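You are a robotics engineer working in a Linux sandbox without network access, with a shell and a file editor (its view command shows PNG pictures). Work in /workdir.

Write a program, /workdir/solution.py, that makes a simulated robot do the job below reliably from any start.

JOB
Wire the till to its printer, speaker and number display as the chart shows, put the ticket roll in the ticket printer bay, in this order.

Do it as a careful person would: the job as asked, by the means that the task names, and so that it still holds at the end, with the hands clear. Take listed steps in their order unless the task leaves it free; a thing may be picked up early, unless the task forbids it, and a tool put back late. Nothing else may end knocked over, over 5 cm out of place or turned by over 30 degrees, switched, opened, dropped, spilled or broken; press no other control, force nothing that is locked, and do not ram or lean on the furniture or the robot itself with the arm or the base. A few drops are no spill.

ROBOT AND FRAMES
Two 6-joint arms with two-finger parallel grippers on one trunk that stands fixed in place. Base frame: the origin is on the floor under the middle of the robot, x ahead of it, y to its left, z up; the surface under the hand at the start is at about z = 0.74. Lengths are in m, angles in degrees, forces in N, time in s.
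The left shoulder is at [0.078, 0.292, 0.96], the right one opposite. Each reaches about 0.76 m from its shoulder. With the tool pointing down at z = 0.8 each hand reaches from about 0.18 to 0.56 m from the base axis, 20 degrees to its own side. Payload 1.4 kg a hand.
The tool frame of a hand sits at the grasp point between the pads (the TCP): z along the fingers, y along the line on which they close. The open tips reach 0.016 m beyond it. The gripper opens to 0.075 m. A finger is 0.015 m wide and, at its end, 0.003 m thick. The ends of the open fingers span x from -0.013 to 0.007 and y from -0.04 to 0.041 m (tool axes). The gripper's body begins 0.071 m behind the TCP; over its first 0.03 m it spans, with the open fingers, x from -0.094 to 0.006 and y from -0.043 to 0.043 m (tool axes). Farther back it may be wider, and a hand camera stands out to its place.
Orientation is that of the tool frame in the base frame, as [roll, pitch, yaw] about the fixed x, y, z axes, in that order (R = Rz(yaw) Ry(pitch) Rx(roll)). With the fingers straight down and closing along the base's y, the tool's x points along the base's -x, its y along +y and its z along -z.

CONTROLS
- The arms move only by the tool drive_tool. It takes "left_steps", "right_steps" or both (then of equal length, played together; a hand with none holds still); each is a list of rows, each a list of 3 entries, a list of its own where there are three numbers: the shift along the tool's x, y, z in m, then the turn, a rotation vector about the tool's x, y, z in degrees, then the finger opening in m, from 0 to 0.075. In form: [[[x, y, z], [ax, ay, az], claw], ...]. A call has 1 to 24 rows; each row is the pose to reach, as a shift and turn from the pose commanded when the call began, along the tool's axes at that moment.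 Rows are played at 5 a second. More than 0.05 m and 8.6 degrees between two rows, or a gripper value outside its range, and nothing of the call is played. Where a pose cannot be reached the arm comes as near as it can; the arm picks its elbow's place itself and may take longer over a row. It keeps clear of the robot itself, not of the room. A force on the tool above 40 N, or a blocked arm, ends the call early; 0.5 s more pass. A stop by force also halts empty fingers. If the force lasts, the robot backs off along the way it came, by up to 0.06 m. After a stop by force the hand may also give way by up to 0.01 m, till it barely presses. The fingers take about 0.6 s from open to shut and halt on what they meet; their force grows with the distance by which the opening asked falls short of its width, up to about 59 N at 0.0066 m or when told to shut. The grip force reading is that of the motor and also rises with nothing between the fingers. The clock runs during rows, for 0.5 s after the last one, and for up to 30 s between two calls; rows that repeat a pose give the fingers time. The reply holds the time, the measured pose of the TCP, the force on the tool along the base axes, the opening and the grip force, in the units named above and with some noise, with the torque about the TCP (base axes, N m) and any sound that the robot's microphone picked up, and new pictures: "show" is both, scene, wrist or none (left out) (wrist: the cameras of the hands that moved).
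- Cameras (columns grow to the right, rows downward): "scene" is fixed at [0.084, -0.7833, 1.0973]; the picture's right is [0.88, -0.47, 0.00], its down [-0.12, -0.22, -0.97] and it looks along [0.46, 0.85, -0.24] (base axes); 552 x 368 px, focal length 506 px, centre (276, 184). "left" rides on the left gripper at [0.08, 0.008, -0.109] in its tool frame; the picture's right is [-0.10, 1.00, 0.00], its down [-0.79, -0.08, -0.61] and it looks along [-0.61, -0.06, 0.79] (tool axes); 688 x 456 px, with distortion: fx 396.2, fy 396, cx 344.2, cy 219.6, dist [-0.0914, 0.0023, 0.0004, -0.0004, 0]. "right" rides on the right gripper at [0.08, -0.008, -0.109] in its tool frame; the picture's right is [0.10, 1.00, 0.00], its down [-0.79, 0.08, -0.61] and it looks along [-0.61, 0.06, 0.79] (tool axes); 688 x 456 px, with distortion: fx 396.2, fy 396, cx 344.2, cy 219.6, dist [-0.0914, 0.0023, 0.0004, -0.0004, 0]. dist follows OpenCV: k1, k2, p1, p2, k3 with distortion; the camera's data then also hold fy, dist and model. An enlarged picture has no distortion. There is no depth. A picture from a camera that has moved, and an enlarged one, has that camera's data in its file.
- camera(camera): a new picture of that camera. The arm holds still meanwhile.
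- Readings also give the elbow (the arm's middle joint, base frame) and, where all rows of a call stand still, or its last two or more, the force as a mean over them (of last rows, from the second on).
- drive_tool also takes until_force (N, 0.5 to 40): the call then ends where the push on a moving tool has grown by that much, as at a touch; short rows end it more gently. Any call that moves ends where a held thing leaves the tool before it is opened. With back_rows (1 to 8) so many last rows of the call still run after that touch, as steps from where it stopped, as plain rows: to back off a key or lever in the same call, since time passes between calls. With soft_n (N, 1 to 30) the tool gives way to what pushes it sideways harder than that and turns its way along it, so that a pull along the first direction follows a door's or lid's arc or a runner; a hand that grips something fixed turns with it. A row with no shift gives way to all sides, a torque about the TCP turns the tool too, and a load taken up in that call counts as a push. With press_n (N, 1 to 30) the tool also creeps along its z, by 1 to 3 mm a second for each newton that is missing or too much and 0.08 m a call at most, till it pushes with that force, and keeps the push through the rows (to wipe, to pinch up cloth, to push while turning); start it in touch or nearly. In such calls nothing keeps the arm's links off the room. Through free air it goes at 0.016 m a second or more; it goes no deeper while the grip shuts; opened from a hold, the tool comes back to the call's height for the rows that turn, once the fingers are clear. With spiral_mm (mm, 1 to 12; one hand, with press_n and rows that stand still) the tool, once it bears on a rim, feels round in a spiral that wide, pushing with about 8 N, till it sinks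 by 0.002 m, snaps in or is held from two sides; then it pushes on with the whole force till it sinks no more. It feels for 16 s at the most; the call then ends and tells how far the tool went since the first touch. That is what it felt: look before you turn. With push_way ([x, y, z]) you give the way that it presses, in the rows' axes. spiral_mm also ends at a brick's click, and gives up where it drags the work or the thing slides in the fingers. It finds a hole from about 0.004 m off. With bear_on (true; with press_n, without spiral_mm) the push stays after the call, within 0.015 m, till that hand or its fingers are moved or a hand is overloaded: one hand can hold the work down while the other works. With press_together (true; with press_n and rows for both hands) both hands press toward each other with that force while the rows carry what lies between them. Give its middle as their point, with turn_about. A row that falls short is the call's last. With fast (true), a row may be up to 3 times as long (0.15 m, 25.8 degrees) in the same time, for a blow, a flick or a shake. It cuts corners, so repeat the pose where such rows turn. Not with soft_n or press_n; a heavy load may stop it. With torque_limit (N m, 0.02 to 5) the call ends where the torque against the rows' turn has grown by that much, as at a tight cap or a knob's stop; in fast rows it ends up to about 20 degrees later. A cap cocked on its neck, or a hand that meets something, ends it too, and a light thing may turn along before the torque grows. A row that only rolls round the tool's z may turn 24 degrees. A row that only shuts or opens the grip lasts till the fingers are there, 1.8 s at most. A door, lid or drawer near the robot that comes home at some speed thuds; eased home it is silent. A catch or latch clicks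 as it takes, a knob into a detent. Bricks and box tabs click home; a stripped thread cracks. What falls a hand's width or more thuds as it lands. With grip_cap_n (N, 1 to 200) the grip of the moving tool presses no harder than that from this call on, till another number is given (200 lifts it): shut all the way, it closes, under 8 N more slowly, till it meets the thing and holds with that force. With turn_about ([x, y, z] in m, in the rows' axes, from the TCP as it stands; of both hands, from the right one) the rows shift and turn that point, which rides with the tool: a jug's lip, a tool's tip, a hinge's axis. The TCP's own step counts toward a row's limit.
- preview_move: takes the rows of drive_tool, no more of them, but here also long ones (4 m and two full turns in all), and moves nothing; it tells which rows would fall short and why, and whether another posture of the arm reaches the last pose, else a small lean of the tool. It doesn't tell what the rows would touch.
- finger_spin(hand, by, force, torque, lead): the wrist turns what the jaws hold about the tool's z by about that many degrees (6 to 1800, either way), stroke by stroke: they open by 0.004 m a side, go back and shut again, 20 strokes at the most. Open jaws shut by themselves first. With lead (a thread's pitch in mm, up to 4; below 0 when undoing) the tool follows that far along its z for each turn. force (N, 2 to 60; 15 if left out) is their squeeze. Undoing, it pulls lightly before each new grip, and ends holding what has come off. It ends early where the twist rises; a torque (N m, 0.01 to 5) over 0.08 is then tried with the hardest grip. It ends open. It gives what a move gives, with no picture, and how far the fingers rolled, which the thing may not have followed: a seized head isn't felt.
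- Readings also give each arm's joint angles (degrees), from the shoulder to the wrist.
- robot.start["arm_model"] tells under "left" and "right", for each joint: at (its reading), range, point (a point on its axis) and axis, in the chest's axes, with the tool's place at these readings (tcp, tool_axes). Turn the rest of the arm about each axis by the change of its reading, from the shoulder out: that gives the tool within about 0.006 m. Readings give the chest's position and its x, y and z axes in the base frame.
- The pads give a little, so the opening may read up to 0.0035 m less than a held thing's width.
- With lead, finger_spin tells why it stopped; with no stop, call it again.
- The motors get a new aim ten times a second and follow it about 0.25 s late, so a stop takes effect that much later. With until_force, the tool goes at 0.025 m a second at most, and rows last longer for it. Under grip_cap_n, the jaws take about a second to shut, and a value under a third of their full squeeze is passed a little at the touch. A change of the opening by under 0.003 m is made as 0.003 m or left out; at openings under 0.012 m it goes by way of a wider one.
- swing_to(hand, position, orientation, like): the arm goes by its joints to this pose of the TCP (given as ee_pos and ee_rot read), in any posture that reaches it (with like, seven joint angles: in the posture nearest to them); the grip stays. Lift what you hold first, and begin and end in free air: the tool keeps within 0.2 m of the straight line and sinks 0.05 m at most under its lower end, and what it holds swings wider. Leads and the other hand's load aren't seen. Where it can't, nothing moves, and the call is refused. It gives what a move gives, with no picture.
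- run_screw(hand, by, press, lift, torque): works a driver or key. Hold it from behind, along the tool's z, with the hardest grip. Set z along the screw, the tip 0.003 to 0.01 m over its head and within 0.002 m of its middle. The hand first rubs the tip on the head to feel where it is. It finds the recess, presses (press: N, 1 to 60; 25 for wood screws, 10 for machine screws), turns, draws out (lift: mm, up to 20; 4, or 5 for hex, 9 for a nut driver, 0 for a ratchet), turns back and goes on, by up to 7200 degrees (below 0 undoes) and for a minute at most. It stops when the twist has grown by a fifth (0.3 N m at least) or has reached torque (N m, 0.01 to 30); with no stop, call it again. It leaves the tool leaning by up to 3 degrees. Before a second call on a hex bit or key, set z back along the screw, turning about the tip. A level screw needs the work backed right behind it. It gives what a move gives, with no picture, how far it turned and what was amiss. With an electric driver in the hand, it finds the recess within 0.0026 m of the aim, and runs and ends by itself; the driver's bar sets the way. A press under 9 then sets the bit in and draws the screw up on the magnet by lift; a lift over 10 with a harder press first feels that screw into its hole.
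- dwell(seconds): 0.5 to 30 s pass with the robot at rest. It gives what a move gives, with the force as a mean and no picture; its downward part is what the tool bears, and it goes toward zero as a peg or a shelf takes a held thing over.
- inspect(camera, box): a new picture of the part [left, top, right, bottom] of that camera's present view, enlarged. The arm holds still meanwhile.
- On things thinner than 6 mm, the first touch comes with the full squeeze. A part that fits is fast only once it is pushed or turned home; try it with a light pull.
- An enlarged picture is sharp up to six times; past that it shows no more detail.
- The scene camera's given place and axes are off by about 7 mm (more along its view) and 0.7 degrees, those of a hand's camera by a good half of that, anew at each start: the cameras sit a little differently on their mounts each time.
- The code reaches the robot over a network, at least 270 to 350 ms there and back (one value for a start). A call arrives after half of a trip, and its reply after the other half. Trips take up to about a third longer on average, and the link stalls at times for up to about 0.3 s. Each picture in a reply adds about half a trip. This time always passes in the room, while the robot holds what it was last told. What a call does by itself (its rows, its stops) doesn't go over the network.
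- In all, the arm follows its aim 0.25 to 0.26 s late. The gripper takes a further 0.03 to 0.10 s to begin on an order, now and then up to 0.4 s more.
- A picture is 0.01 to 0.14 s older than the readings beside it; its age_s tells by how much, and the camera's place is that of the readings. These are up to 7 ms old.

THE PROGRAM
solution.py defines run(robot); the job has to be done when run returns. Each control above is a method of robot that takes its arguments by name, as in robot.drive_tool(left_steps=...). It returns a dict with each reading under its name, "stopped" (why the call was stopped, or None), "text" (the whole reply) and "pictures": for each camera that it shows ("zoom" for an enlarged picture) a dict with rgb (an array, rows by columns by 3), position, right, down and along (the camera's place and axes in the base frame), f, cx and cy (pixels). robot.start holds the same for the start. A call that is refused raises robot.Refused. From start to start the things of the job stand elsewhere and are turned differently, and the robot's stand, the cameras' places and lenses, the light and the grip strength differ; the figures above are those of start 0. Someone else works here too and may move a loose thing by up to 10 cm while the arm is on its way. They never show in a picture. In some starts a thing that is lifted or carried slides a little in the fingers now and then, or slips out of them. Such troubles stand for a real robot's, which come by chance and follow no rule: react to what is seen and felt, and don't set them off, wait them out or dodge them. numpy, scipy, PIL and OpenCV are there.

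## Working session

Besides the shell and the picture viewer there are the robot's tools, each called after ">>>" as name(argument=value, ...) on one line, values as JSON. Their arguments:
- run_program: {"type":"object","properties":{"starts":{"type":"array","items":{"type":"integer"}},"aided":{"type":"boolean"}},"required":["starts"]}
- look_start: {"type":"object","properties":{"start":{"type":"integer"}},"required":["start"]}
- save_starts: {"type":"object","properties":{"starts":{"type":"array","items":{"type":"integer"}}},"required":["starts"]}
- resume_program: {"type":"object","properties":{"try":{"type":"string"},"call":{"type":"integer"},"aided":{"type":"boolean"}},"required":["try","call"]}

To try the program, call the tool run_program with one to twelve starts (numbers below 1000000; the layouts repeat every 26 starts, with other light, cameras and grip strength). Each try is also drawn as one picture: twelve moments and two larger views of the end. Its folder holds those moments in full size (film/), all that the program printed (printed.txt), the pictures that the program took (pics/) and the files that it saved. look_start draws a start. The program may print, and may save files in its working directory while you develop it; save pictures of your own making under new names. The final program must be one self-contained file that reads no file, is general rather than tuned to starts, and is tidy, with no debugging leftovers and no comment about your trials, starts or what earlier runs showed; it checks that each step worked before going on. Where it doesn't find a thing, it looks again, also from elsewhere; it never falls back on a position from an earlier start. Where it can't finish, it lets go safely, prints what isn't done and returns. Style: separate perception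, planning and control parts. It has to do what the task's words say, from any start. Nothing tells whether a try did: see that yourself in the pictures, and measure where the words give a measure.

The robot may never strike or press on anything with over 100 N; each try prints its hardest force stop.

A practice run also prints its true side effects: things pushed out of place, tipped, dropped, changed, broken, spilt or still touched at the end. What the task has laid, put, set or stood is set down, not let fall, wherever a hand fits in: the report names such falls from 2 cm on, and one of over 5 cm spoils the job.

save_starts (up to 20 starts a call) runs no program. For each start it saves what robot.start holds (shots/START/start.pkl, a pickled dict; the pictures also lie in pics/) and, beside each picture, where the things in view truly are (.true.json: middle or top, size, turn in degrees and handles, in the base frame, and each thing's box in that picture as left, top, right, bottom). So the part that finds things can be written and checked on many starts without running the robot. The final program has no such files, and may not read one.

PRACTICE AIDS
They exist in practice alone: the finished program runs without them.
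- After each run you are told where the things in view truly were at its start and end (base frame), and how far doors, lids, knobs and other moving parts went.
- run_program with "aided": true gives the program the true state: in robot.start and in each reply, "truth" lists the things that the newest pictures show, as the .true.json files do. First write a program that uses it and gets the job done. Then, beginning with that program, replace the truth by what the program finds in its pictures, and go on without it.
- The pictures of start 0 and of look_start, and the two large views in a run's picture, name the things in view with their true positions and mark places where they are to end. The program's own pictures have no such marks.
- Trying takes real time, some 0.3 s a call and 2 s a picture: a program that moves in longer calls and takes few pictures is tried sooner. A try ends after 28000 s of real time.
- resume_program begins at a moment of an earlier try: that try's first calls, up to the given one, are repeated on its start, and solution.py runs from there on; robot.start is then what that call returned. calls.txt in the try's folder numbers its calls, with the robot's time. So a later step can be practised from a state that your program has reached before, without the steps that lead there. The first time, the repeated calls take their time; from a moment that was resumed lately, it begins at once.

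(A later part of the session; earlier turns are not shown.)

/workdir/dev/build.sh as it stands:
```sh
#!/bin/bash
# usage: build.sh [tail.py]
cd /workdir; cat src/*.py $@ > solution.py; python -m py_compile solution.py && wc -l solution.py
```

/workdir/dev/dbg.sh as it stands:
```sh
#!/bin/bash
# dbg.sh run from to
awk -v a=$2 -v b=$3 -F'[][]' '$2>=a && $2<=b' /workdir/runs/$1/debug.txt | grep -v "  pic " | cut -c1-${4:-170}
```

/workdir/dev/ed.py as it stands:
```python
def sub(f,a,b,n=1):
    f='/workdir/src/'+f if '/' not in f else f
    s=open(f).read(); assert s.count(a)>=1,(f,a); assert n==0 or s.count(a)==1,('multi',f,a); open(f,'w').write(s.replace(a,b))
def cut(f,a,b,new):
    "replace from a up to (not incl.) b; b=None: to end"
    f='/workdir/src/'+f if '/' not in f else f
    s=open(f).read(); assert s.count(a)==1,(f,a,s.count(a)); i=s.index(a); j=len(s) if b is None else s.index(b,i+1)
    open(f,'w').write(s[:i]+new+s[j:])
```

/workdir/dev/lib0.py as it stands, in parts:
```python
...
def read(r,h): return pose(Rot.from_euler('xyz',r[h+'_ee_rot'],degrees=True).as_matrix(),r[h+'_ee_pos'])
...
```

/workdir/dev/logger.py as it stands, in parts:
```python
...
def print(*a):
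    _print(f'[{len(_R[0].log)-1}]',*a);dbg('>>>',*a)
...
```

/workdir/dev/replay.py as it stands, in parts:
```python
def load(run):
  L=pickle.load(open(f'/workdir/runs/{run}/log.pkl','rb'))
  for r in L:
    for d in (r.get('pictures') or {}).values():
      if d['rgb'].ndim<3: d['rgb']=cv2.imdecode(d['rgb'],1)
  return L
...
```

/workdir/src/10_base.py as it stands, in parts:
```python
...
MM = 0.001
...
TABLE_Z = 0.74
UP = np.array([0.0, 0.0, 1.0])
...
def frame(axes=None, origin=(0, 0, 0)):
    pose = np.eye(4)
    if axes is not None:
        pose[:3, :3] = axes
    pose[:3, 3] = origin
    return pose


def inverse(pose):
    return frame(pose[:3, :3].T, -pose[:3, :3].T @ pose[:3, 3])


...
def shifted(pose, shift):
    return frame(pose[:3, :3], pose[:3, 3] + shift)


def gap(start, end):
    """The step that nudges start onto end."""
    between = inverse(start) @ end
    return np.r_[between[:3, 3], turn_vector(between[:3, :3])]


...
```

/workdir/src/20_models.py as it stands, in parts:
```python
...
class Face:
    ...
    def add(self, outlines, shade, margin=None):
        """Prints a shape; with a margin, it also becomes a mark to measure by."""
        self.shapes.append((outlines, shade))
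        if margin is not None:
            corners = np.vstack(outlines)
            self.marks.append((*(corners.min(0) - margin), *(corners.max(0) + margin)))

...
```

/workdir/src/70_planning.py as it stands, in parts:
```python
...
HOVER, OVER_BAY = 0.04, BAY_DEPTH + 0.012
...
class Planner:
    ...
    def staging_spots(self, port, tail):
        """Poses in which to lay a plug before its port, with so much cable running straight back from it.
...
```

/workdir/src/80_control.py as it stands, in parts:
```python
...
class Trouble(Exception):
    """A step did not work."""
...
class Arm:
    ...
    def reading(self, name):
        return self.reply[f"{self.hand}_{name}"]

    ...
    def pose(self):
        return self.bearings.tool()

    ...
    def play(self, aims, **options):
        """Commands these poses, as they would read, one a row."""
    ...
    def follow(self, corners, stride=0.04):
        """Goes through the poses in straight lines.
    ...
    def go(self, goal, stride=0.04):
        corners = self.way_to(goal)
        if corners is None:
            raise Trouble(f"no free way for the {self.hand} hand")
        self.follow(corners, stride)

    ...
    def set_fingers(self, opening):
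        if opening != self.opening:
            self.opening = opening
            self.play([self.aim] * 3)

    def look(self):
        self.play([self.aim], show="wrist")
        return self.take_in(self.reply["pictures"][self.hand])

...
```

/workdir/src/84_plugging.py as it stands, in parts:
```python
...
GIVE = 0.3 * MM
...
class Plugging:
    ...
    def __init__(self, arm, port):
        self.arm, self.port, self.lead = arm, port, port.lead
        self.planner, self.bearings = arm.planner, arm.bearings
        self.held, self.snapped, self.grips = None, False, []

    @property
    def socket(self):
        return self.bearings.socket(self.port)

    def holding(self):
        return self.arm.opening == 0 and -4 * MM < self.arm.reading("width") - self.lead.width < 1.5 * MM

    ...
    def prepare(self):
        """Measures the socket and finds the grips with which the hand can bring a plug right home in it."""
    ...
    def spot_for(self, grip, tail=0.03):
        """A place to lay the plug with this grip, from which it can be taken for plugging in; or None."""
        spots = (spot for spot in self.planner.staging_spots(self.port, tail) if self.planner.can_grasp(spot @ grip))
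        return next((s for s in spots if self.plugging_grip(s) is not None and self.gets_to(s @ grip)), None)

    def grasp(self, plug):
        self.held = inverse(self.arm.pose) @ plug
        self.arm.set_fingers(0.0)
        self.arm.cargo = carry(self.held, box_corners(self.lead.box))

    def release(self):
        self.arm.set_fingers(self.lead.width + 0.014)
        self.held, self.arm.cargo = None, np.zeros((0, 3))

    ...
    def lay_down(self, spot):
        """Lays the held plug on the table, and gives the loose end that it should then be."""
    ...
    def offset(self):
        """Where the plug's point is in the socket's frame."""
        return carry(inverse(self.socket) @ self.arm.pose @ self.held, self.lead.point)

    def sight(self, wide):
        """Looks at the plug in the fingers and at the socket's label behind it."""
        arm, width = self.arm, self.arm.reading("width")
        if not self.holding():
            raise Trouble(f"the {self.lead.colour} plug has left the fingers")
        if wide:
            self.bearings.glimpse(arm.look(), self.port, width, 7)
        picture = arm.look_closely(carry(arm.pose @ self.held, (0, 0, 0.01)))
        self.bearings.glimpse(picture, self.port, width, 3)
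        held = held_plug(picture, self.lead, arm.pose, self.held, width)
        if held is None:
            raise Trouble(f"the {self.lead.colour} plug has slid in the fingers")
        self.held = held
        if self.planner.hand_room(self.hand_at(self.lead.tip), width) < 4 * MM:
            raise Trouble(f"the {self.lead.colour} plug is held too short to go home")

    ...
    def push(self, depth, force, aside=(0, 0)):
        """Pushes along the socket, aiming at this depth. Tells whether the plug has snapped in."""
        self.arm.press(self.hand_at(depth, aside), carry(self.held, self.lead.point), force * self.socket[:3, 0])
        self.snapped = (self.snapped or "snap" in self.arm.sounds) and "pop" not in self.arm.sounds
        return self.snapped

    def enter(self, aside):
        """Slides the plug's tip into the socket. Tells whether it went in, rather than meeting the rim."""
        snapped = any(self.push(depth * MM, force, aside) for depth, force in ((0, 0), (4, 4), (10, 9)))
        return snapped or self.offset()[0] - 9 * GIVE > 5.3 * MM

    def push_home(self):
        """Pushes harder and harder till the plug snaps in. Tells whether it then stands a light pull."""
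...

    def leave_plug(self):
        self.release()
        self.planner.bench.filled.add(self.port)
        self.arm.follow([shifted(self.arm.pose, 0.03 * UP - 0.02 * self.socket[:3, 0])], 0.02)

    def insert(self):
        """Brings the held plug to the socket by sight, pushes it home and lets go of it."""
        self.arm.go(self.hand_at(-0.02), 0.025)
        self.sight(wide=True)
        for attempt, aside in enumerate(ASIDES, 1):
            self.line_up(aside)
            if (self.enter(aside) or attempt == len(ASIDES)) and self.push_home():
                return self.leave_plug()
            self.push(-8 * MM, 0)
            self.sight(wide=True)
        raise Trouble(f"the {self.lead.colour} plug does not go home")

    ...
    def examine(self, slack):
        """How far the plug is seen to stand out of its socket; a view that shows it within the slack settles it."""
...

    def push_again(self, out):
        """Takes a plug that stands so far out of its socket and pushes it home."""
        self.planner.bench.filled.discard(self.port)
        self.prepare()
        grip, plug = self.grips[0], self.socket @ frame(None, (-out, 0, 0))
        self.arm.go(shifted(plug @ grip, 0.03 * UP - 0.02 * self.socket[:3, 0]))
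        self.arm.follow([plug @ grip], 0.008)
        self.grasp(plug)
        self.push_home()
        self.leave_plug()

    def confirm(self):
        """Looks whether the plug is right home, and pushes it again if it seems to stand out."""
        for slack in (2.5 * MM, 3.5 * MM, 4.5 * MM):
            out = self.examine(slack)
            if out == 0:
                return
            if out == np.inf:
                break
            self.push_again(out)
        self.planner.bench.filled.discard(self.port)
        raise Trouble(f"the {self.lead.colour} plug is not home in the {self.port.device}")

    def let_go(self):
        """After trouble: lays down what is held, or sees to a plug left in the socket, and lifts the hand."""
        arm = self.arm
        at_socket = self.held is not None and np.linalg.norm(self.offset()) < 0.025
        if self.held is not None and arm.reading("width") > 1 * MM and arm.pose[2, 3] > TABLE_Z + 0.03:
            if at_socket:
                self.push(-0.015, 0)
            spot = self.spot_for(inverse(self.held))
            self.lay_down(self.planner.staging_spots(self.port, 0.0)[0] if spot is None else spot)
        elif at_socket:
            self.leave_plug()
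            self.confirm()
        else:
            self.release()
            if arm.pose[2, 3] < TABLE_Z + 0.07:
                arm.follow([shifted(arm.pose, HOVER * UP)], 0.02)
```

```bash
cd /workdir; cp -r src keep/src_032; cat > /tmp/e1.py <<'E'
exec(open('/workdir/dev/ed.py').read())
f='84_plugging.py'
sub(f,'''        self.held, self.snapped, self.grips = None, False, []
''','''        self.held, self.gripped, self.snapped, self.grips = None, None, False, []
''')
sub(f,'''        self.held = inverse(self.arm.pose) @ plug
        self.arm.set_fingers(0.0)
''','''        self.held = self.gripped = inverse(self.arm.pose) @ plug
        self.arm.set_fingers(0.0)
''')
sub(f,'''        if held is None:
            raise Trouble(f"the {self.lead.colour} plug has slid in the fingers")
''','''        if held is None or np.linalg.norm(gap(self.gripped, held) * (1, 1, 1, 0.03, 0.03, 0.03)) > 6 * MM:
            raise Trouble(f"the {self.lead.colour} plug has slid in the fingers")
''')
sub(f,'''((0, 0), (4, 4), (10, 9)))
        return snapped or self.offset()[0] - 9 * GIVE > 5.3 * MM
''','''((2.5, 0), (5.5, 4), (10, 9)))
        return snapped or self.offset()[0] - 9 * GIVE > 0.54 * self.lead.tip
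''')
sub(f,'''    def leave_plug(self):
''','''    def back_out(self):
        """Draws the held plug back from the socket, unless it sits deep in it. Tells whether it has come free."""
        depth = self.offset()[0]
        if depth > self.lead.tip - 2 * MM:
            return False
        try:
            self.push(min(depth, -8 * MM), 0)
        except Trouble:
            return False
        return self.offset()[0] < -3 * MM

    def leave_plug(self):
''')
sub(f,'''            self.push(-8 * MM, 0)
            self.sight(wide=True)
''','''            if not self.back_out():
                return self.take_anew()
            self.sight(wide=True)
''')
cut(f,'''    def push_again(self, out):''',None,'''    def push_again(self, out):
        """Takes a plug that stands so far out of its socket and pushes it home."""
        self.planner.bench.filled.discard(self.port)
        if out == np.inf:
            raise Trouble(f"the {self.lead.colour} plug is not in the {self.port.device}")
        self.prepare()
        grip, plug = self.grips[0], self.socket @ frame(None, (-out, 0, 0))
        self.arm.go(shifted(plug @ grip, 0.03 * UP - 0.02 * self.socket[:3, 0]))
        self.arm.follow([plug @ grip], 0.008)
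        self.grasp(plug)
        if self.holding():
            self.push_home()
        self.leave_plug()

    def take_anew(self):
        """Lets go of a plug that sits in the socket but was not heard to snap in, and pushes it with a fresh grip."""
        self.leave_plug()
        self.push_again(self.examine(2.5 * MM))

    def confirm(self):
        """Looks whether the plug is right home, and pushes it again if it seems to stand out."""
        for slack in (2.5 * MM, 3.5 * MM, 4.5 * MM):
            out = self.examine(slack)
            if out == 0:
                return
            self.push_again(out)
        self.planner.bench.filled.discard(self.port)
        raise Trouble(f"the {self.lead.colour} plug is not home in the {self.port.device}")

    def let_go(self):
        """After trouble: sees to a plug left in the socket, or lays down what is held. The fingers end open."""
        arm = self.arm
        in_hand = self.held is not None and arm.reading("width") > 1 * MM
        try:
            if self.held is not None and np.linalg.norm(self.offset()) < 0.03:
                if not (in_hand and self.back_out()):
                    return self.take_anew()
                arm.follow([shifted(arm.pose, -0.012 * self.socket[:3, 0])])
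            if in_hand and arm.pose[2, 3] > TABLE_Z + 0.03:
                spot = self.spot_for(inverse(self.held))
                self.lay_down(self.planner.staging_spots(self.port, 0.0)[0] if spot is None else spot)
        finally:
            self.release()
            if arm.pose[2, 3] < TABLE_Z + 0.07:
                arm.follow([shifted(arm.pose, HOVER * UP)], 0.02)
''')
f='80_control.py'
sub(f,'''        self.play([self.aim], show="wrist")
        return self.take_in''','''        """A picture from the hand's camera, taken again if the hand had not yet come to rest."""
        for _ in range(3):
            before = self.bearings.read
            self.play([self.aim], show="wrist")
            if np.linalg.norm(gap(before, self.bearings.read)[:3]) < 1.5 * MM:
                break
        return self.take_in''')
E
cat dev/ed.py; grep -n "HOVER =" src/*; sed -n 1,149p src/70_planning.py
```

```text
def sub(f,a,b,n=1):
    f='/workdir/src/'+f if '/' not in f else f
    s=open(f).read(); assert s.count(a)>=1,(f,a); assert n==0 or s.count(a)==1,('multi',f,a); open(f,'w').write(s.replace(a,b))
def cut(f,a,b,new):
    "replace from a up to (not incl.) b; b=None: to end"
    f='/workdir/src/'+f if '/' not in f else f
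    s=open(f).read(); assert s.count(a)==1,(f,a,s.count(a)); i=s.index(a); j=len(s) if b is None else s.index(b,i+1)
    open(f,'w').write(s[:i]+new+s[j:])


# ======================================================================================
# Planning
# ======================================================================================

PLUG_OPENING = 0.034
# Heights at which the hand waits over its grip and the roll over its seat, and the step back from the roll.
HOVER, OVER_BAY = 0.04, BAY_DEPTH + 0.012
BACK_OFF = np.array([0, 0, -0.05, 0, 0, 0])


@lru_cache(maxsize=None)
def hand_points(opening):
    """Points on the outside of the fingers, the gripper, the wrist and the camera, in the tool frame."""
    corners = np.array(FINGER_PROFILE)
    profile = np.vstack([np.linspace(a, b, 4, endpoint=False) for a, b in zip(corners, corners[1:])])
    thickness = np.interp(profile[:, 1], (-0.05, 0.016), (0.03, 0.003))
    fingers = [np.c_[profile[:, 0], side * (opening / 2 + outer * thickness), profile[:, 1]]
               for side in (-1, 1) for outer in (0, 1)]
    blocks = [np.array(list(itertools.product(*[np.linspace(*box[i:i + 2], 4) for i in (0, 2, 4)])))
              for box in HAND_BLOCKS]
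    return np.vstack(fingers + blocks)


def plug_grip(tilt):
    """The hand in the frame of a plug that it holds by the back of the body, the fingertips low on its sides."""
    axes = tool_axes(0, tilt)
    tip = finger_end(1, 0)[:4] @ axes.T
    nose = np.interp(tilt, (0, 45 * DEG), (10 * MM, 15.5 * MM))
    return frame(axes, (-nose - tip[:, 0].max(), 0, -3.3 * MM - tip[:, 2].min()))


def lead_grip(tilt):
    """The hand in a frame on a lying cable, with the fingertips on the table."""
    axes = tool_axes(0, tilt)
    tip = finger_end(1, 0)[:4] @ axes.T
    return frame(axes, (-tip[:, 0].mean(), 0, -2.5 * MM - tip[:, 2].min()))


def side_grip(tilt):
    """The hand in the frame of the roll, which it holds by the flat sides, just short of the core."""
    return frame(tool_axes(0, tilt)) @ frame(None, (-1 * MM, 0, -21 * MM))


def girth_grip(tilt):
    """The hand in the frame of the roll, which it holds across its girth."""
    return frame(tool_axes(np.pi / 2, tilt), (0, -0.01 * np.sin(tilt), 0)) @ frame(None, (4 * MM, 0, -3 * MM))


def from_both_ends(kind, middle=np.zeros(3)):
    """Grips of a kind at several tilts, then the same turned round about a point."""
    grips = [kind(tilt * DEG) for tilt in (15, 0, 30, -15, 45)]
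    return grips + [frame(turn(UP * np.pi), 2 * middle) @ grip for grip in grips]


def best_first(choices):
    """The things of (cost, thing) pairs, the cheapest first."""
    return [thing for _, thing in sorted(choices, key=lambda choice: choice[0])]


def between(start, end, stride=0.04, swing=7.5 * DEG):
    """Poses in even steps from start (left out) to end."""
    step = gap(start, end)
    count = int(max(np.linalg.norm(step[:3]) / stride, np.linalg.norm(step[3:]) / swing)) + 1
    return [nudged(start, step * k / count) for k in range(1, count + 1)]


def through(start, corners, stride=0.04, swing=7.5 * DEG):
    return [pose for a, b in zip([start, *corners], corners) for pose in between(a, b, stride, swing)]


@dataclass
class Bench:
    """What both hands know of the table: the filled ports, points on the leads, the roll and its holder."""
    filled: set = field(default_factory=set)
    clutter: dict = field(default_factory=dict)
    roll: np.ndarray = None
    holder: np.ndarray = None

    def lead_points(self, but=None):
        return np.vstack([np.full((1, 3), 9.0), *(points for lead, points in self.clutter.items() if lead != but)])


class Planner:
    """Judges poses and finds ways for one hand."""

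    def __init__(self, bearings, bench):
        self.bearings, self.kinematics, self.bench = bearings, bearings.kinematics, bench

    def room(self, points):
        """Distance of the points from the devices and from the other things that stand about."""
        things = [(self.bearings.socket(port), port.lead.box) for port in self.bench.filled]
        if self.bench.roll is not None:
            things.append((self.bench.roll, ROLL_BOX))
        others = [box_distance(carry(inverse(pose), points), box).min() for pose, box in things]
        return min([self.bearings.clearance(points).min(), *others])

    def hand_room(self, pose, opening):
        return self.room(carry(pose, hand_points(round(opening, 3))))

    def joints(self, pose, near=None):
        """The joint readings that bring the hand truly to the pose, or None."""
        errors = self.bearings.joint_errors()
        near = self.bearings.joints if near is None else near
        joints = self.kinematics.solve(inverse(self.bearings.slip) @ pose, near + errors)
        if joints is None or self.kinematics.room(joints - errors) < 0.5 * DEG:
            return None
        return joints - errors

    def azimuth(self, point):
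        """The heading from the shoulder to a point."""
        return np.arctan2(*(point[:2] - self.kinematics.points[0, :2])[::-1])

    def reaches(self, pose):
        """Whether the arm gets to the pose with some room left in each joint."""
        seed = np.r_[self.azimuth(pose[:3, 3]) * self.kinematics.axes[0, 2], np.radians([30, 100, 20, 90, 0])]
        joints = self.joints(pose, seed)
        return joints is not None and self.kinematics.room(joints) > 3 * DEG and joints[2] > 25 * DEG

    def path(self, poses):
        """The joint readings as the arm goes through the poses, or None if it cannot."""
        path = [self.bearings.joints]
        for pose in poses:
            path.append(self.joints(pose, path[-1]))
            if path[-1] is None or np.abs(path[-1] - path[-2]).max() > 40 * DEG:
                return None
        return path[1:]

    def routes(self, goal, outside):
        """Corner poses of free ways to the goal for a hand with these outside points, the shortest first."""
        start = self.bearings.tool()

        def margins(pose):
            points = carry(pose, outside)
            return np.array([self.room(points), points[:, 2].min() - TABLE_Z])

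        if margins(goal)[0] <= 0:
            return
        needed = np.minimum(0.02, np.minimum(margins(start), margins(goal)) - 2 * MM)
        back, low = -self.bearings.device("till")[:3, 0], min(start[2, 3], goal[2, 3])
        detours = itertools.product((0.0, 0.03, 0.06, 0.1, 0.16, 0.22), (0.0, 0.03, 0.07, -0.05, -0.1))
        for lift, retreat in sorted(detours, key=np.linalg.norm):
            vias = [shifted(end, back * retreat + UP * max(low + lift - end[2, 3], 0)) for end in (start, goal)]
            corners = [via for via, end in zip(vias, (start, goal)) if not np.allclose(via, end)] + [goal]
            if all((margins(pose) > needed).all() for pose in through(start, corners, 0.015)) \
                    and self.path(through(start, corners)):
                yield corners
```

```bash
cd /workdir; python /tmp/e1.py && cat > /tmp/e2.py <<'E'
exec(open('/workdir/dev/ed.py').read())
f='84_plugging.py'
sub(f,'''        self.prepare()
        grip, plug = self.grips[0], self.socket @ frame(None, (-out, 0, 0))
        self.arm.go(shifted(plug @ grip, 0.03 * UP - 0.02 * self.socket[:3, 0]))
        self.arm.follow([plug @ grip], 0.008)
        self.grasp(plug)
''','''        try:
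            self.prepare()
            grip, plug = self.grips[0], self.socket @ frame(None, (-out, 0, 0))
            self.arm.go(shifted(plug @ grip, 0.03 * UP - 0.02 * self.socket[:3, 0]))
            self.arm.follow([plug @ grip], 0.008)
        finally:
            self.planner.bench.filled.add(self.port)
        self.grasp(plug)
''')
E
python /tmp/e2.py; dev/build.sh; python dev/lint.py; dev/build.sh dev/logger.py
```

```text
2302 solution.py
longish match_area 33
longish find_row 33
undefined set()
2452 solution.py
```

>>> run_program(starts=[62,63,81,88,84,51,43,65,87,89,71,56], aided=true)

```text
start 62: the program ran to its end; ended at 621 s after 413 calls; force stops 0; side effects: none; picture: runs/033_start62/film.png
truly, at the start (base frame, m): blue lead middle [0.311, 0.118, 0.743]; blue plug middle [0.377, 0.008, 0.746], turned -107.0 degrees; blue plug middle [0.427, 0.171, 0.746], turned -107.0 degrees; green lead middle [0.221, -0.184, 0.744]; green plug middle [0.244, -0.082, 0.746], turned -50.0 degrees; green plug middle [0.318, -0.189, 0.746], turned -50.0 degrees; red lead middle [0.244, -0.246, 0.742]; red plug middle [0.393, -0.092, 0.746], turned -98.0 degrees; red plug middle [0.347, -0.434, 0.746], turned -98.0 degrees; ticket roll middle [0.31, 0.407, 0.773], turned 13.0 degrees; ticket printer bay top [0.534, 0.16, 0.82], turned -90.0 degrees; roll holder middle [0.31, 0.406, 0.745], turned 13.0 degrees; cream till middle [0.64, -0.076, 0.808], turned -84.0 degrees
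truly, at the end (base frame, m): blue lead middle [0.374, 0.077, 0.766]; blue plug middle [0.46, -0.004, 0.785], turned -84.0 degrees; blue plug middle [0.473, 0.16, 0.785], turned -90.0 degrees; green lead middle [0.398, -0.264, 0.777]; green plug middle [0.476, -0.193, 0.785], turned -84.0 degrees; green plug middle [0.473, -0.33, 0.785], turned -90.0 degrees; red lead middle [0.344, -0.295, 0.757]; red plug middle [0.469, -0.114, 0.785], turned -83.0 degrees; red plug middle [0.472, -0.465, 0.785], turned -90.0 degrees; ticket roll middle [0.534, 0.16, 0.849], turned -90.0 degrees; ticket printer bay top [0.534, 0.16, 0.82], turned -90.0 degrees; roll holder middle [0.31, 0.406, 0.745], turned 13.0 degrees
[59] Plugged the blue lead into the printer.
[106] Plugged the blue lead into the till.
[163] Plugged the green lead into the speaker.
[195] Trying again, as the green plug has slid in the fingers.
[247] Plugged the green lead into the till.
[298] Plugged the red lead into the display.
[341] Plugged the red lead into the till.
[413] The job is done.
[413] real time 875 cpu 54

start 63: the program ran to its end; ended at 536 s after 387 calls; force stops 0; side effects: none; picture: runs/033_start63/film.png
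truly, at the start (base frame, m): blue lead middle [0.341, 0.206, 0.743]; blue plug middle [0.453, 0.144, 0.746], turned -77.0 degrees; blue plug middle [0.415, 0.31, 0.746], turned -77.0 degrees; green lead middle [0.343, -0.042, 0.743]; green plug middle [0.4, 0.042, 0.746], turned -74.0 degrees; green plug middle [0.436, -0.083, 0.746], turned -74.0 degrees; red lead middle [0.291, -0.051, 0.743]; red plug middle [0.386, 0.144, 0.747], turned -78.0 degrees; red plug middle [0.448, -0.198, 0.746], turned -80.0 degrees; ticket roll middle [0.554, 0.474, 0.773], turned -10.0 degrees; ticket printer bay top [0.584, 0.36, 0.82], turned -90.0 degrees; roll holder middle [0.554, 0.474, 0.745], turned -10.0 degrees
truly, at the end (base frame, m): blue lead middle [0.422, 0.265, 0.767]; blue plug middle [0.5, 0.193, 0.785], turned -86.0 degrees; blue plug middle [0.523, 0.36, 0.785], turned -89.0 degrees; red lead middle [0.387, -0.093, 0.756]; red plug middle [0.501, 0.084, 0.785], turned -89.0 degrees; red plug middle [0.522, -0.265, 0.785], turned -90.0 degrees; ticket roll middle [0.585, 0.36, 0.849], turned -90.0 degrees; ticket printer bay top [0.584, 0.36, 0.82], turned -90.0 degrees; roll holder middle [0.554, 0.474, 0.745], turned -10.0 degrees
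[47] Plugged the blue lead into the printer.
[91] Plugged the blue lead into the till.
[143] Plugged the green lead into the speaker.
[189] Plugged the green lead into the till.
[241] Plugged the red lead into the display.
[315] Plugged the red lead into the till.
[387] The job is done.
[387] real time 795 cpu 48

start 81: the program ran to its end; ended at 563 s after 400 calls; force stops 0; side effects: none; picture: runs/033_start81/film.png
truly, at the start (base frame, m): blue lead middle [0.308, -0.029, 0.743]; blue plug middle [0.394, -0.124, 0.746], turned -96.0 degrees; blue plug middle [0.412, 0.045, 0.746], turned -96.0 degrees; green lead middle [0.314, -0.271, 0.743]; green plug middle [0.351, -0.176, 0.746], turned -61.0 degrees; green plug middle [0.412, -0.293, 0.746], turned -62.0 degrees; red lead middle [0.265, -0.351, 0.742]; red plug middle [0.423, -0.205, 0.746], turned -97.0 degrees; red plug middle [0.36, -0.543, 0.746], turned -100.0 degrees; ticket roll middle [0.332, 0.216, 0.773], turned -68.0 degrees; ticket printer bay top [0.534, 0.06, 0.82], turned -90.0 degrees; roll holder middle [0.331, 0.216, 0.745], turned -68.0 degrees; cream till middle [0.647, -0.198, 0.808], turned -92.0 degrees
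truly, at the end (base frame, m): blue lead middle [0.382, -0.021, 0.766]; blue plug middle [0.478, -0.102, 0.785], turned -92.0 degrees; blue plug middle [0.473, 0.06, 0.785], turned -90.0 degrees; green lead middle [0.396, -0.36, 0.777]; green plug middle [0.471, -0.292, 0.785], turned -92.0 degrees; green plug middle [0.474, -0.43, 0.785], turned -90.0 degrees; red lead middle [0.348, -0.386, 0.757]; red plug middle [0.472, -0.212, 0.785], turned -91.0 degrees; red plug middle [0.472, -0.565, 0.785], turned -90.0 degrees; ticket roll middle [0.534, 0.061, 0.849], turned -90.0 degrees; ticket printer bay top [0.534, 0.06, 0.82], turned -90.0 degrees; roll holder middle [0.331, 0.216, 0.745], turned -68.0 degrees; cream till middle [0.647, -0.198, 0.808], turned -92.0 degrees
[54] Plugged the blue lead into the printer.
[91] Trying again, as the blue plug has slid in the fingers.
[146] Plugged the blue lead into the till.
[201] Plugged the green lead into the speaker.
[242] Plugged the green lead into the till.
[291] Plugged the red lead into the till.
[333] Plugged the red lead into the display.
[400] The job is done.
[400] real time 820 cpu 51

start 88: the program ran to its end; ended at 643 s after 446 calls; force stops 0; side effects: none; picture: runs/033_start88/film.png
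truly, at the start (base frame, m): blue lead middle [0.311, 0.118, 0.743]; blue plug middle [0.377, 0.008, 0.746], turned -107.0 degrees; blue plug middle [0.427, 0.171, 0.746], turned -107.0 degrees; green lead middle [0.221, -0.184, 0.744]; green plug middle [0.244, -0.082, 0.746], turned -50.0 degrees; green plug middle [0.318, -0.189, 0.746], turned -50.0 degrees; red lead middle [0.244, -0.246, 0.742]; red plug middle [0.393, -0.092, 0.746], turned -98.0 degrees; red plug middle [0.347, -0.434, 0.746], turned -98.0 degrees; ticket roll middle [0.31, 0.407, 0.773], turned 13.0 degrees; ticket printer bay top [0.534, 0.16, 0.82], turned -90.0 degrees; roll holder middle [0.31, 0.406, 0.745], turned 13.0 degrees; cream till middle [0.64, -0.076, 0.808], turned -84.0 degrees
truly, at the end (base frame, m): blue lead middle [0.373, 0.077, 0.767]; blue plug middle [0.46, -0.004, 0.785], turned -84.0 degrees; blue plug middle [0.473, 0.16, 0.785], turned -90.0 degrees; green lead middle [0.399, -0.263, 0.777]; green plug middle [0.479, -0.193, 0.785], turned -84.0 degrees; green plug middle [0.472, -0.33, 0.785], turned -90.0 degrees; red lead middle [0.344, -0.296, 0.757]; red plug middle [0.469, -0.113, 0.785], turned -84.0 degrees; red plug middle [0.472, -0.465, 0.785], turned -90.0 degrees; ticket roll middle [0.535, 0.157, 0.849], turned -90.0 degrees; ticket printer bay top [0.534, 0.16, 0.82], turned -90.0 degrees; roll holder middle [0.309, 0.406, 0.745], turned 13.0 degrees
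[58] Plugged the blue lead into the till.
[135] Plugged the blue lead into the printer.
[198] Plugged the green lead into the speaker.
[230] Trying again, as the green plug has slid in the fingers.
[281] Plugged the green lead into the till.
[332] Plugged the red lead into the display.
[373] Plugged the red lead into the till.
[446] The job is done.
[446] real time 947 cpu 55

start 84: the program ran to its end; ended at 510 s after 366 calls; force stops 0; side effects: none; picture: runs/033_start84/film.png
truly, at the start (base frame, m): blue lead middle [0.358, 0.087, 0.743]; blue plug middle [0.419, -0.025, 0.746], turned -110.0 degrees; blue plug middle [0.476, 0.135, 0.746], turned -110.0 degrees; green lead middle [0.336, -0.154, 0.743]; green plug middle [0.436, -0.137, 0.746], turned -121.0 degrees; green plug middle [0.369, -0.249, 0.746], turned -121.0 degrees; red lead middle [0.302, -0.231, 0.742]; red plug middle [0.452, -0.078, 0.746], turned -98.0 degrees; red plug middle [0.406, -0.42, 0.746], turned -98.0 degrees; ticket roll middle [0.489, 0.343, 0.773], turned 85.0 degrees; ticket printer bay top [0.584, 0.21, 0.82], turned -90.0 degrees; roll holder middle [0.49, 0.343, 0.745], turned 85.0 degrees; cream till middle [0.674, -0.049, 0.808], turned -88.0 degrees
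truly, at the end (base frame, m): blue lead middle [0.419, 0.125, 0.767]; blue plug middle [0.499, 0.036, 0.785], turned -88.0 degrees; blue plug middle [0.523, 0.21, 0.785], turned -90.0 degrees; green lead middle [0.435, -0.221, 0.777]; green plug middle [0.505, -0.155, 0.785], turned -88.0 degrees; green plug middle [0.52, -0.28, 0.785], turned -89.0 degrees; red lead middle [0.384, -0.247, 0.757]; red plug middle [0.5, -0.075, 0.785], turned -88.0 degrees; red plug middle [0.521, -0.415, 0.785], turned -89.0 degrees; ticket roll middle [0.586, 0.207, 0.849], turned 90.0 degrees; ticket printer bay top [0.584, 0.21, 0.82], turned -90.0 degrees; roll holder middle [0.49, 0.343, 0.745], turned 85.0 degrees
[49] Plugged the blue lead into the printer.
[95] Plugged the blue lead into the till.
[149] Plugged the green lead into the till.
[196] Plugged the green lead into the speaker.
[246] Plugged the red lead into the till.
[293] Plugged the red lead into the display.
[366] The job is done.
[366] real time 770 cpu 51

start 51: the program ran to its end; ended at 627 s after 427 calls; force stops 0; side effects: none; picture: runs/033_start51/film.png
truly, at the start (base frame, m): blue lead middle [0.295, 0.197, 0.743]; blue plug middle [0.413, 0.131, 0.746], turned -74.0 degrees; blue plug middle [0.365, 0.294, 0.746], turned -74.0 degrees; green lead middle [0.217, 0.062, 0.744]; green plug middle [0.297, 0.124, 0.746], turned -92.0 degrees; green plug middle [0.293, -0.006, 0.746], turned -92.0 degrees; red lead middle [0.25, -0.148, 0.742]; red plug middle [0.336, 0.049, 0.746], turned -77.0 degrees; red plug middle [0.415, -0.287, 0.746], turned -77.0 degrees; ticket roll middle [0.475, 0.546, 0.773], turned 58.0 degrees; ticket printer bay top [0.534, 0.36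, 0.82], turned -90.0 degrees; roll holder middle [0.475, 0.546, 0.745], turned 58.0 degrees
truly, at the end (base frame, m): blue lead middle [0.382, 0.293, 0.766]; blue plug middle [0.478, 0.199, 0.785], turned -96.0 degrees; blue plug middle [0.473, 0.36, 0.785], turned -90.0 degrees; green lead middle [0.392, -0.06, 0.777]; green plug middle [0.459, 0.009, 0.785], turned -96.0 degrees; green plug middle [0.474, -0.13, 0.785], turned -90.0 degrees; red lead middle [0.346, -0.084, 0.757]; red plug middle [0.465, 0.089, 0.785], turned -96.0 degrees; red plug middle [0.47, -0.265, 0.785], turned -89.0 degrees; ticket roll middle [0.536, 0.363, 0.849], turned 90.0 degrees; ticket printer bay top [0.534, 0.36, 0.82], turned -90.0 degrees; roll holder middle [0.475, 0.545, 0.745], turned 58.0 degrees
[59] Plugged the blue lead into the printer.
[102] Plugged the blue lead into the till.
[190] Plugged the green lead into the speaker.
[254] Plugged the green lead into the till.
[308] Plugged the red lead into the till.
[354] Plugged the red lead into the display.
[427] The job is done.
[427] real time 954 cpu 59

start 43: the program ran to its end; ended at 538 s after 384 calls; force stops 0; side effects: none; picture: runs/033_start43/film.png
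truly, at the start (base frame, m): blue lead middle [0.329, 0.113, 0.743]; blue plug middle [0.402, 0.008, 0.746], turned -103.0 degrees; blue plug middle [0.441, 0.174, 0.746], turned -103.0 degrees; green lead middle [0.338, -0.308, 0.743]; green plug middle [0.423, -0.253, 0.746], turned -97.0 degrees; green plug middle [0.406, -0.382, 0.746], turned -97.0 degrees; red lead middle [0.232, -0.304, 0.742]; red plug middle [0.302, -0.101, 0.746], turned -72.0 degrees; red plug middle [0.407, -0.43, 0.746], turned -72.0 degrees; ticket roll middle [0.398, 0.278, 0.773], turned -106.0 degrees; ticket printer bay top [0.534, 0.16, 0.82], turned -90.0 degrees; roll holder middle [0.397, 0.278, 0.745], turned -106.0 degrees; cream till middle [0.655, -0.123, 0.808], turned -97.0 degrees
truly, at the end (base frame, m): blue lead middle [0.391, 0.074, 0.766]; blue plug middle [0.495, -0.013, 0.785], turned -97.0 degrees; blue plug middle [0.473, 0.16, 0.785], turned -90.0 degrees; green lead middle [0.396, -0.263, 0.777]; green plug middle [0.472, -0.201, 0.785], turned -97.0 degrees; green plug middle [0.473, -0.33, 0.785], turned -90.0 degrees; red lead middle [0.352, -0.289, 0.757]; red plug middle [0.48, -0.121, 0.785], turned -97.0 degrees; red plug middle [0.472, -0.465, 0.785], turned -90.0 degrees; ticket roll middle [0.534, 0.16, 0.849], turned -90.0 degrees; ticket printer bay top [0.534, 0.16, 0.82], turned -90.0 degrees; roll holder middle [0.398, 0.278, 0.745], turned -106.0 degrees
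[56] Plugged the blue lead into the till.
[101] Plugged the blue lead into the printer.
[153] Plugged the green lead into the till.
[200] Plugged the green lead into the speaker.
[252] Plugged the red lead into the display.
[318] Plugged the red lead into the till.
[384] The job is done.
[384] real time 778 cpu 57

start 65: the program ran to its end; ended at 594 s after 403 calls; force stops 0; side effects: none; picture: runs/033_start65/film.png
truly, at the start (base frame, m): blue lead middle [0.299, 0.053, 0.743]; blue plug middle [0.366, -0.056, 0.746], turned -107.0 degrees; blue plug middle [0.415, 0.107, 0.746], turned -107.0 degrees; green lead middle [0.332, -0.249, 0.743]; green plug middle [0.416, -0.192, 0.746], turned -96.0 degrees; green plug middle [0.403, -0.321, 0.746], turned -96.0 degrees; red lead middle [0.292, -0.321, 0.742]; red plug middle [0.412, -0.143, 0.746], turned -87.0 degrees; red plug middle [0.43, -0.487, 0.746], turned -87.0 degrees; ticket roll middle [0.276, 0.21, 0.773], turned -27.0 degrees; ticket printer bay top [0.534, 0.16, 0.82], turned -90.0 degrees; roll holder middle [0.276, 0.209, 0.745], turned -27.0 degrees; cream till middle [0.628, -0.097, 0.808], turned -87.0 degrees
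truly, at the end (base frame, m): blue lead middle [0.371, 0.074, 0.766]; blue plug middle [0.451, -0.016, 0.785], turned -87.0 degrees; blue plug middle [0.473, 0.16, 0.785], turned -90.0 degrees; green lead middle [0.389, -0.271, 0.777]; green plug middle [0.461, -0.206, 0.785], turned -87.0 degrees; green plug middle [0.473, -0.33, 0.785], turned -90.0 degrees; red lead middle [0.335, -0.299, 0.757]; red plug middle [0.455, -0.126, 0.785], turned -87.0 degrees; red plug middle [0.472, -0.465, 0.785], turned -90.0 degrees; ticket roll middle [0.534, 0.16, 0.849], turned -90.0 degrees; ticket printer bay top [0.534, 0.16, 0.82], turned -90.0 degrees; roll holder middle [0.275, 0.21, 0.745], turned -27.0 degrees
[83] Plugged the blue lead into the printer.
[142] Plugged the blue lead into the till.
[196] Plugged the green lead into the speaker.
[237] Plugged the green lead into the till.
[291] Plugged the red lead into the till.
[335] Plugged the red lead into the display.
[403] The job is done.
[403] real time 902 cpu 50

start 87: the program ran to its end; ended at 552 s after 393 calls; force stops 0; side effects: none; picture: runs/033_start87/film.png
truly, at the start (base frame, m): blue lead middle [0.356, 0.072, 0.743]; blue plug middle [0.471, 0.017, 0.746], turned -74.0 degrees; blue plug middle [0.424, 0.18, 0.746], turned -74.0 degrees; green lead middle [0.363, -0.203, 0.743]; green plug middle [0.43, -0.128, 0.746], turned -82.0 degrees; green plug middle [0.449, -0.257, 0.746], turned -82.0 degrees; red lead middle [0.299, -0.21, 0.742]; red plug middle [0.411, -0.026, 0.746], turned -85.0 degrees; red plug middle [0.443, -0.369, 0.746], turned -85.0 degrees; ticket roll middle [0.449, 0.293, 0.773], turned 7.0 degrees; roll holder middle [0.449,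 0.293, 0.745], turned 7.0 degrees
truly, at the end (base frame, m): blue lead middle [0.422, 0.128, 0.767]; blue plug middle [0.507, 0.045, 0.785], turned -87.0 degrees; blue plug middle [0.523, 0.21, 0.785], turned -90.0 degrees; green lead middle [0.444, -0.215, 0.777]; green plug middle [0.517, -0.144, 0.785], turned -87.0 degrees; green plug middle [0.524, -0.28, 0.785], turned -90.0 degrees; red lead middle [0.391, -0.245, 0.757]; red plug middle [0.51, -0.065, 0.785], turned -87.0 degrees; red plug middle [0.521, -0.415, 0.785], turned -90.0 degrees; ticket roll middle [0.585, 0.21, 0.849], turned 91.0 degrees; ticket printer bay top [0.584, 0.21, 0.82], turned -90.0 degrees; roll holder middle [0.449, 0.293, 0.745], turned 7.0 degrees
[51] Plugged the blue lead into the printer.
[136] Plugged the blue lead into the till.
[187] Plugged the green lead into the speaker.
[233] Plugged the green lead into the till.
[287] Plugged the red lead into the display.
[329] Plugged the red lead into the till.
[393] The job is done.
[393] real time 849 cpu 52

start 89: the program ran to its end; ended at 513 s after 355 calls; force stops 0; side effects: none; picture: runs/033_start89/film.png
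truly, at the start (base frame, m): blue lead middle [0.341, 0.206, 0.743]; blue plug middle [0.453, 0.144, 0.746], turned -77.0 degrees; blue plug middle [0.415, 0.31, 0.746], turned -77.0 degrees; green lead middle [0.343, -0.042, 0.743]; green plug middle [0.4, 0.042, 0.746], turned -74.0 degrees; green plug middle [0.436, -0.083, 0.746], turned -74.0 degrees; red lead middle [0.291, -0.051, 0.743]; red plug middle [0.386, 0.144, 0.747], turned -78.0 degrees; red plug middle [0.448, -0.198, 0.746], turned -80.0 degrees; ticket roll middle [0.554, 0.474, 0.773], turned -10.0 degrees; ticket printer bay top [0.584, 0.36, 0.82], turned -90.0 degrees; cream till middle [0.676, 0.109, 0.808], turned -88.0 degrees; roll holder middle [0.554, 0.474, 0.745], turned -10.0 degrees
truly, at the end (base frame, m): blue lead middle [0.42, 0.279, 0.763]; green lead middle [0.438, -0.066, 0.777]; green plug middle [0.507, 0.004, 0.785], turned -88.0 degrees; green plug middle [0.523, -0.13, 0.785], turned -90.0 degrees; red lead middle [0.386, -0.095, 0.757]; red plug middle [0.502, 0.084, 0.785], turned -89.0 degrees; red plug middle [0.522, -0.265, 0.785], turned -90.0 degrees; ticket roll middle [0.584, 0.36, 0.849], turned -90.0 degrees; ticket printer bay top [0.584, 0.36, 0.82], turned -90.0 degrees; roll holder middle [0.554, 0.474, 0.745], turned -10.0 degrees
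[47] Plugged the blue lead into the printer.
[92] Plugged the blue lead into the till.
[143] Plugged the green lead into the speaker.
[189] Plugged the green lead into the till.
[241] Plugged the red lead into the display.
[284] Plugged the red lead into the till.
[355] The job is done.
[355] real time 784 cpu 49

start 71: the program ran to its end; ended at 522 s after 356 calls; force stops 0; side effects: none; picture: runs/033_start71/film.png
truly, at the start (base frame, m): blue lead middle [0.36, 0.221, 0.743]; blue plug middle [0.397, 0.099, 0.746], turned -122.0 degrees; blue plug middle [0.486, 0.243, 0.746], turned -122.0 degrees; green lead middle [0.314, -0.049, 0.743]; green plug middle [0.396, 0.01, 0.746], turned -94.0 degrees; green plug middle [0.386, -0.12, 0.746], turned -94.0 degrees; red lead middle [0.256, -0.131, 0.74]; red plug middle [0.378, 0.046, 0.746], turned -88.0 degrees; red plug middle [0.391, -0.299, 0.746], turned -88.0 degrees; ticket roll middle [0.38, 0.4, 0.773], turned 80.0 degrees; ticket printer bay top [0.584, 0.31, 0.82], turned -90.0 degrees; roll holder middle [0.381, 0.4, 0.745], turned 80.0 degrees
truly, at the end (base frame, m): blue lead middle [0.425, 0.22, 0.767]; blue plug middle [0.51, 0.13, 0.785], turned -87.0 degrees; blue plug middle [0.523, 0.31, 0.785], turned -90.0 degrees; green lead middle [0.443, -0.122, 0.776]; green plug middle [0.52, -0.06, 0.785], turned -87.0 degrees; green plug middle [0.523, -0.18, 0.785], turned -90.0 degrees; red lead middle [0.389, -0.153, 0.757]; red plug middle [0.514, 0.02, 0.785], turned -87.0 degrees; red plug middle [0.522, -0.315, 0.785], turned -90.0 degrees; ticket roll middle [0.585, 0.31, 0.849], turned 90.0 degrees; ticket printer bay top [0.584, 0.31, 0.82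], turned -90.0 degrees; roll holder middle [0.38, 0.399, 0.745], turned 80.0 degrees
[53] Plugged the blue lead into the printer.
[99] Plugged the blue lead into the till.
[152] Plugged the green lead into the speaker.
[196] Plugged the green lead into the till.
[249] Plugged the red lead into the display.
[290] Plugged the red lead into the till.
[356] The job is done.
[356] real time 782 cpu 50

start 56: the program ran to its end; ended at 492 s after 355 calls; force stops 0; side effects: none; picture: runs/033_start56/film.png
truly, at the start (base frame, m): blue lead middle [0.331, 0.229, 0.743]; blue plug middle [0.417, 0.134, 0.746], turned -96.0 degrees; blue plug middle [0.436, 0.303, 0.746], turned -96.0 degrees; green lead middle [0.338, -0.155, 0.743]; green plug middle [0.399, -0.074, 0.746], turned -77.0 degrees; green plug middle [0.428, -0.201, 0.746], turned -77.0 degrees; red lead middle [0.294, -0.169, 0.742]; red plug middle [0.43, -0.002, 0.746], turned -93.0 degrees; red plug middle [0.415, -0.347, 0.746], turned -93.0 degrees; ticket roll middle [0.441, 0.448, 0.773], turned -103.0 degrees; roll holder middle [0.441, 0.448, 0.745], turned -103.0 degrees
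truly, at the end (base frame, m): blue lead middle [0.396, 0.171, 0.767]; blue plug middle [0.503, 0.085, 0.785], turned -95.0 degrees; blue plug middle [0.473, 0.26, 0.785], turned -90.0 degrees; green lead middle [0.405, -0.162, 0.777]; green plug middle [0.49, -0.105, 0.785], turned -95.0 degrees; green plug middle [0.474, -0.23, 0.785], turned -90.0 degrees; red lead middle [0.357, -0.19, 0.757]; red plug middle [0.494, -0.025, 0.785], turned -95.0 degrees; red plug middle [0.472, -0.365, 0.785], turned -90.0 degrees; ticket roll middle [0.535, 0.26, 0.849], turned -90.0 degrees; ticket printer bay top [0.534, 0.26, 0.82], turned -90.0 degrees; roll holder middle [0.44, 0.447, 0.745], turned -103.0 degrees
[45] Plugged the blue lead into the till.
[91] Plugged the blue lead into the printer.
[142] Plugged the green lead into the speaker.
[186] Plugged the green lead into the till.
[240] Plugged the red lead into the display.
[282] Plugged the red lead into the till.
[355] The job is done.
[355] real time 731 cpu 49
```

```bash
cd /workdir; cp -r src keep/src_033; dev/dbg.sh 033_start84 175 202 200; python - <<'E'
import pickle,numpy as np
L=pickle.load(open('/workdir/runs/033_start84/log.pkl','rb'))
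last=None
for i,r in enumerate(L):
    if i<180: continue
    T=[t for t in r.get('truth') or [] if t['name']=='green plug' and t['centre'][1]<-.25]
    if T:
        s=(T[0]['centre'],T[0]['yaw'],T[0]['tilt'])
        if s!=last: print(i,r['call'][0],s,[l for l in r['text'].split('\n') if l.startswith('heard')])
        last=s
E
```

```text
[176]  grasp w 0.0108 f [-1.8, -0.8, 1.0]
[177]  picked w 0.0108 [ 0.8  0.  -1.2  0.  -0.1 -0.1]
[181]   held [ 1.4  0.4 -0.4 -0.9  0.1  0.1] 0.84
[181]  SIGHT [-17.6   0.    1.   -0.7  -0.1  -0.6] true [0.489, -0.28, 0.786] -90.0 90
[183]   held [-0.5 -0.6  0.1  0.2  0.3 -0.2] 0.94
[183]  SIGHT [-4.4  1.2  0.9  0.2  0.3 -0.2] true [0.502, -0.279, 0.787] -90.0 90
[185]   held [ 0.   0.6 -0.1 -0.2 -0.2  0.2] 0.83
[185]  SIGHT [-4.4 -0.1  0.2 -0.5 -0.1  0.5] true [0.502, -0.28, 0.786] -89.0 90
[186]  PUSH 2 0N [0. 0.] 1 -> [ 1.2  0.2  0.7 -0.1  0.1  0.2] f [-2.8 -0.2  1.8]
[187]  PUSH 6 4N [0. 0.] 1 -> [ 5.8  0.4  0.8  0.1 -0.2  0. ] f [-3.6 -0.7 -0.5]
[188]  PUSH 10 9N [0. 0.] 1 -> [12.   0.7  2.2  0.  -0.7  0. ] f [-5.9 -0.1 -5. ]
[189]  PUSH 16 12N [0. 0.] 1 -> [15.6  0.7  2.2  0.1 -0.1 -0.1] f [-15.1  -1.2   0.2]
[190]  PUSH 17 15N [0. 0.] 1 -> [18.  -0.4  3.1  0.1 -0.5 -0. ] f [-13.4  -0.8  -3. ]
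[191]    ! ['heard: snap'] None
[191]  PUSH 18 18N [0. 0.] 1 -> [21.8 -0.3  4.1  0.1 -1.  -0.3] f [-17.3  -0.4  -1.8]
[192]  PUSH 15 -3N [0. 0.] 1 -> [12.4  0.4 -0.2  0.1  0.2  0. ] f [ 9.9  0.9 -7.1]
[193]  PUSH 15 9N [0. 0.] 1 -> [15.7 -0.4  2.5  0.3 -0.8  0. ] f [-4.8  0.3 -7.5]
[194]  PUSH 15 0N [0. 0.] 1 -> [13.4  0.1 -0.7  0.3  0.3  0.2] f [-3.9 -0.2  2.5]
[196] >>> Plugged the green lead into the speaker.
[200]   SEATED green 1.00 [ 1.2  0.  -1.1] 
180 drive_tool ([0.489, -0.28, 0.786], -90.0, 90) []
182 drive_tool ([0.502, -0.279, 0.787], -90.0, 90) []
184 drive_tool ([0.502, -0.28, 0.786], -89.0, 90) []
186 drive_tool ([0.508, -0.28, 0.787], -90.0, 90) []
187 drive_tool ([0.512, -0.28, 0.786], -90.0, 90) []
188 drive_tool ([0.517, -0.28, 0.785], -90.0, 90) []
189 drive_tool ([0.519, -0.28, 0.785], -90.0, 89) []
190 drive_tool ([0.521, -0.28, 0.785], -90.0, 89) []
191 drive_tool ([0.524, -0.28, 0.785], -90.0, 90) ['heard: snap']
192 drive_tool ([0.52, -0.28, 0.785], -90.0, 89) []
193 drive_tool ([0.52, -0.28, 0.785], -90.0, 90) []
194 drive_tool ([0.52, -0.28, 0.785], -89.0, 89) []
```

```bash
cd /workdir; cat > dev/t_final.py <<'E'
import re,glob,sys,numpy as np,pickle,collections
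R=collections.defaultdict(list)
for pat in sys.argv[1:]:
 for f in sorted(glob.glob(f'/workdir/runs/{pat}*/log.pkl')):
  L=pickle.load(open(f,'rb'))
  bay=[t for r in L for t in r.get('truth') or [] if t['name']=='ticket printer bay']
  if not bay or abs(bay[0]['yaw']+90)>2: continue
  b=np.array(bay[0].get('centre') or bay[0]['top'])
  for col,dy in(('blue',0),('green',-.49),('red',-.625)):
    S=[(i,t) for i,r in enumerate(L) for t in r.get('truth') or [] if t['name']==col+' plug' and abs(t['centre'][1]-b[1]-dy)<.006 and abs(t['centre'][2]-.785)<.004 and t['centre'][0]>b[0]-.08]
    if not S: continue
    x=[round((t['centre'][0]-b[0])*1000) for i,t in S]
    R[col].append((max(x),x[-1],f.split('/')[-2]))
for c in R:
    print(c,'max',sorted(collections.Counter(r[0] for r in R[c]).items()),'end',sorted(collections.Counter(r[1] for r in R[c]).items()))
    print([r for r in sorted(R[c],key=lambda r:r[1])[:6]])
E
python dev/t_final.py 028 029 030 031; python dev/t_final.py 032 033
```

```text
blue max [(-61, 29), (-60, 17)] end [(-61, 40), (-60, 6)]
[(-60, -61, '028_start40'), (-61, -61, '028_start41'), (-61, -61, '028_start42'), (-61, -61, '028_start43'), (-61, -61, '028_start44'), (-61, -61, '028_start45')]
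green max [(-62, 1), (-61, 18), (-60, 27)] end [(-62, 2), (-61, 20), (-60, 24)]
[(-61, -62, '028_start40'), (-62, -62, '029_start62'), (-61, -61, '028_start43'), (-60, -61, '028_start45'), (-61, -61, '028_start47'), (-61, -61, '028_start49')]
red max [(-63, 16), (-62, 30)] end [(-64, 1), (-63, 17), (-62, 28)]
[(-63, -64, '030_start66'), (-63, -63, '028_start40'), (-63, -63, '028_start41'), (-63, -63, '028_start43'), (-62, -63, '028_start45'), (-63, -63, '028_start49')]
blue max [(-61, 8), (-60, 16)] end [(-62, 1), (-61, 22), (-60, 1)]
[(-60, -62, '032_start92'), (-61, -61, '032_start62'), (-60, -61, '032_start84'), (-60, -61, '032_start86'), (-60, -61, '032_start87'), (-60, -61, '032_start88')]
green max [(-61, 7), (-60, 17)] end [(-64, 1), (-62, 1), (-61, 9), (-60, 13)]
[(-60, -64, '033_start84'), (-61, -62, '033_start88'), (-60, -61, '032_start62'), (-60, -61, '032_start84'), (-60, -61, '032_start88'), (-61, -61, '032_start90')]
red max [(-63, 3), (-62, 20)] end [(-64, 1), (-63, 4), (-62, 18)]
[(-62, -64, '033_start51'), (-63, -63, '032_start90'), (-63, -63, '032_start93'), (-62, -63, '033_start84'), (-63, -63, '033_start87'), (-62, -62, '032_start84')]
```

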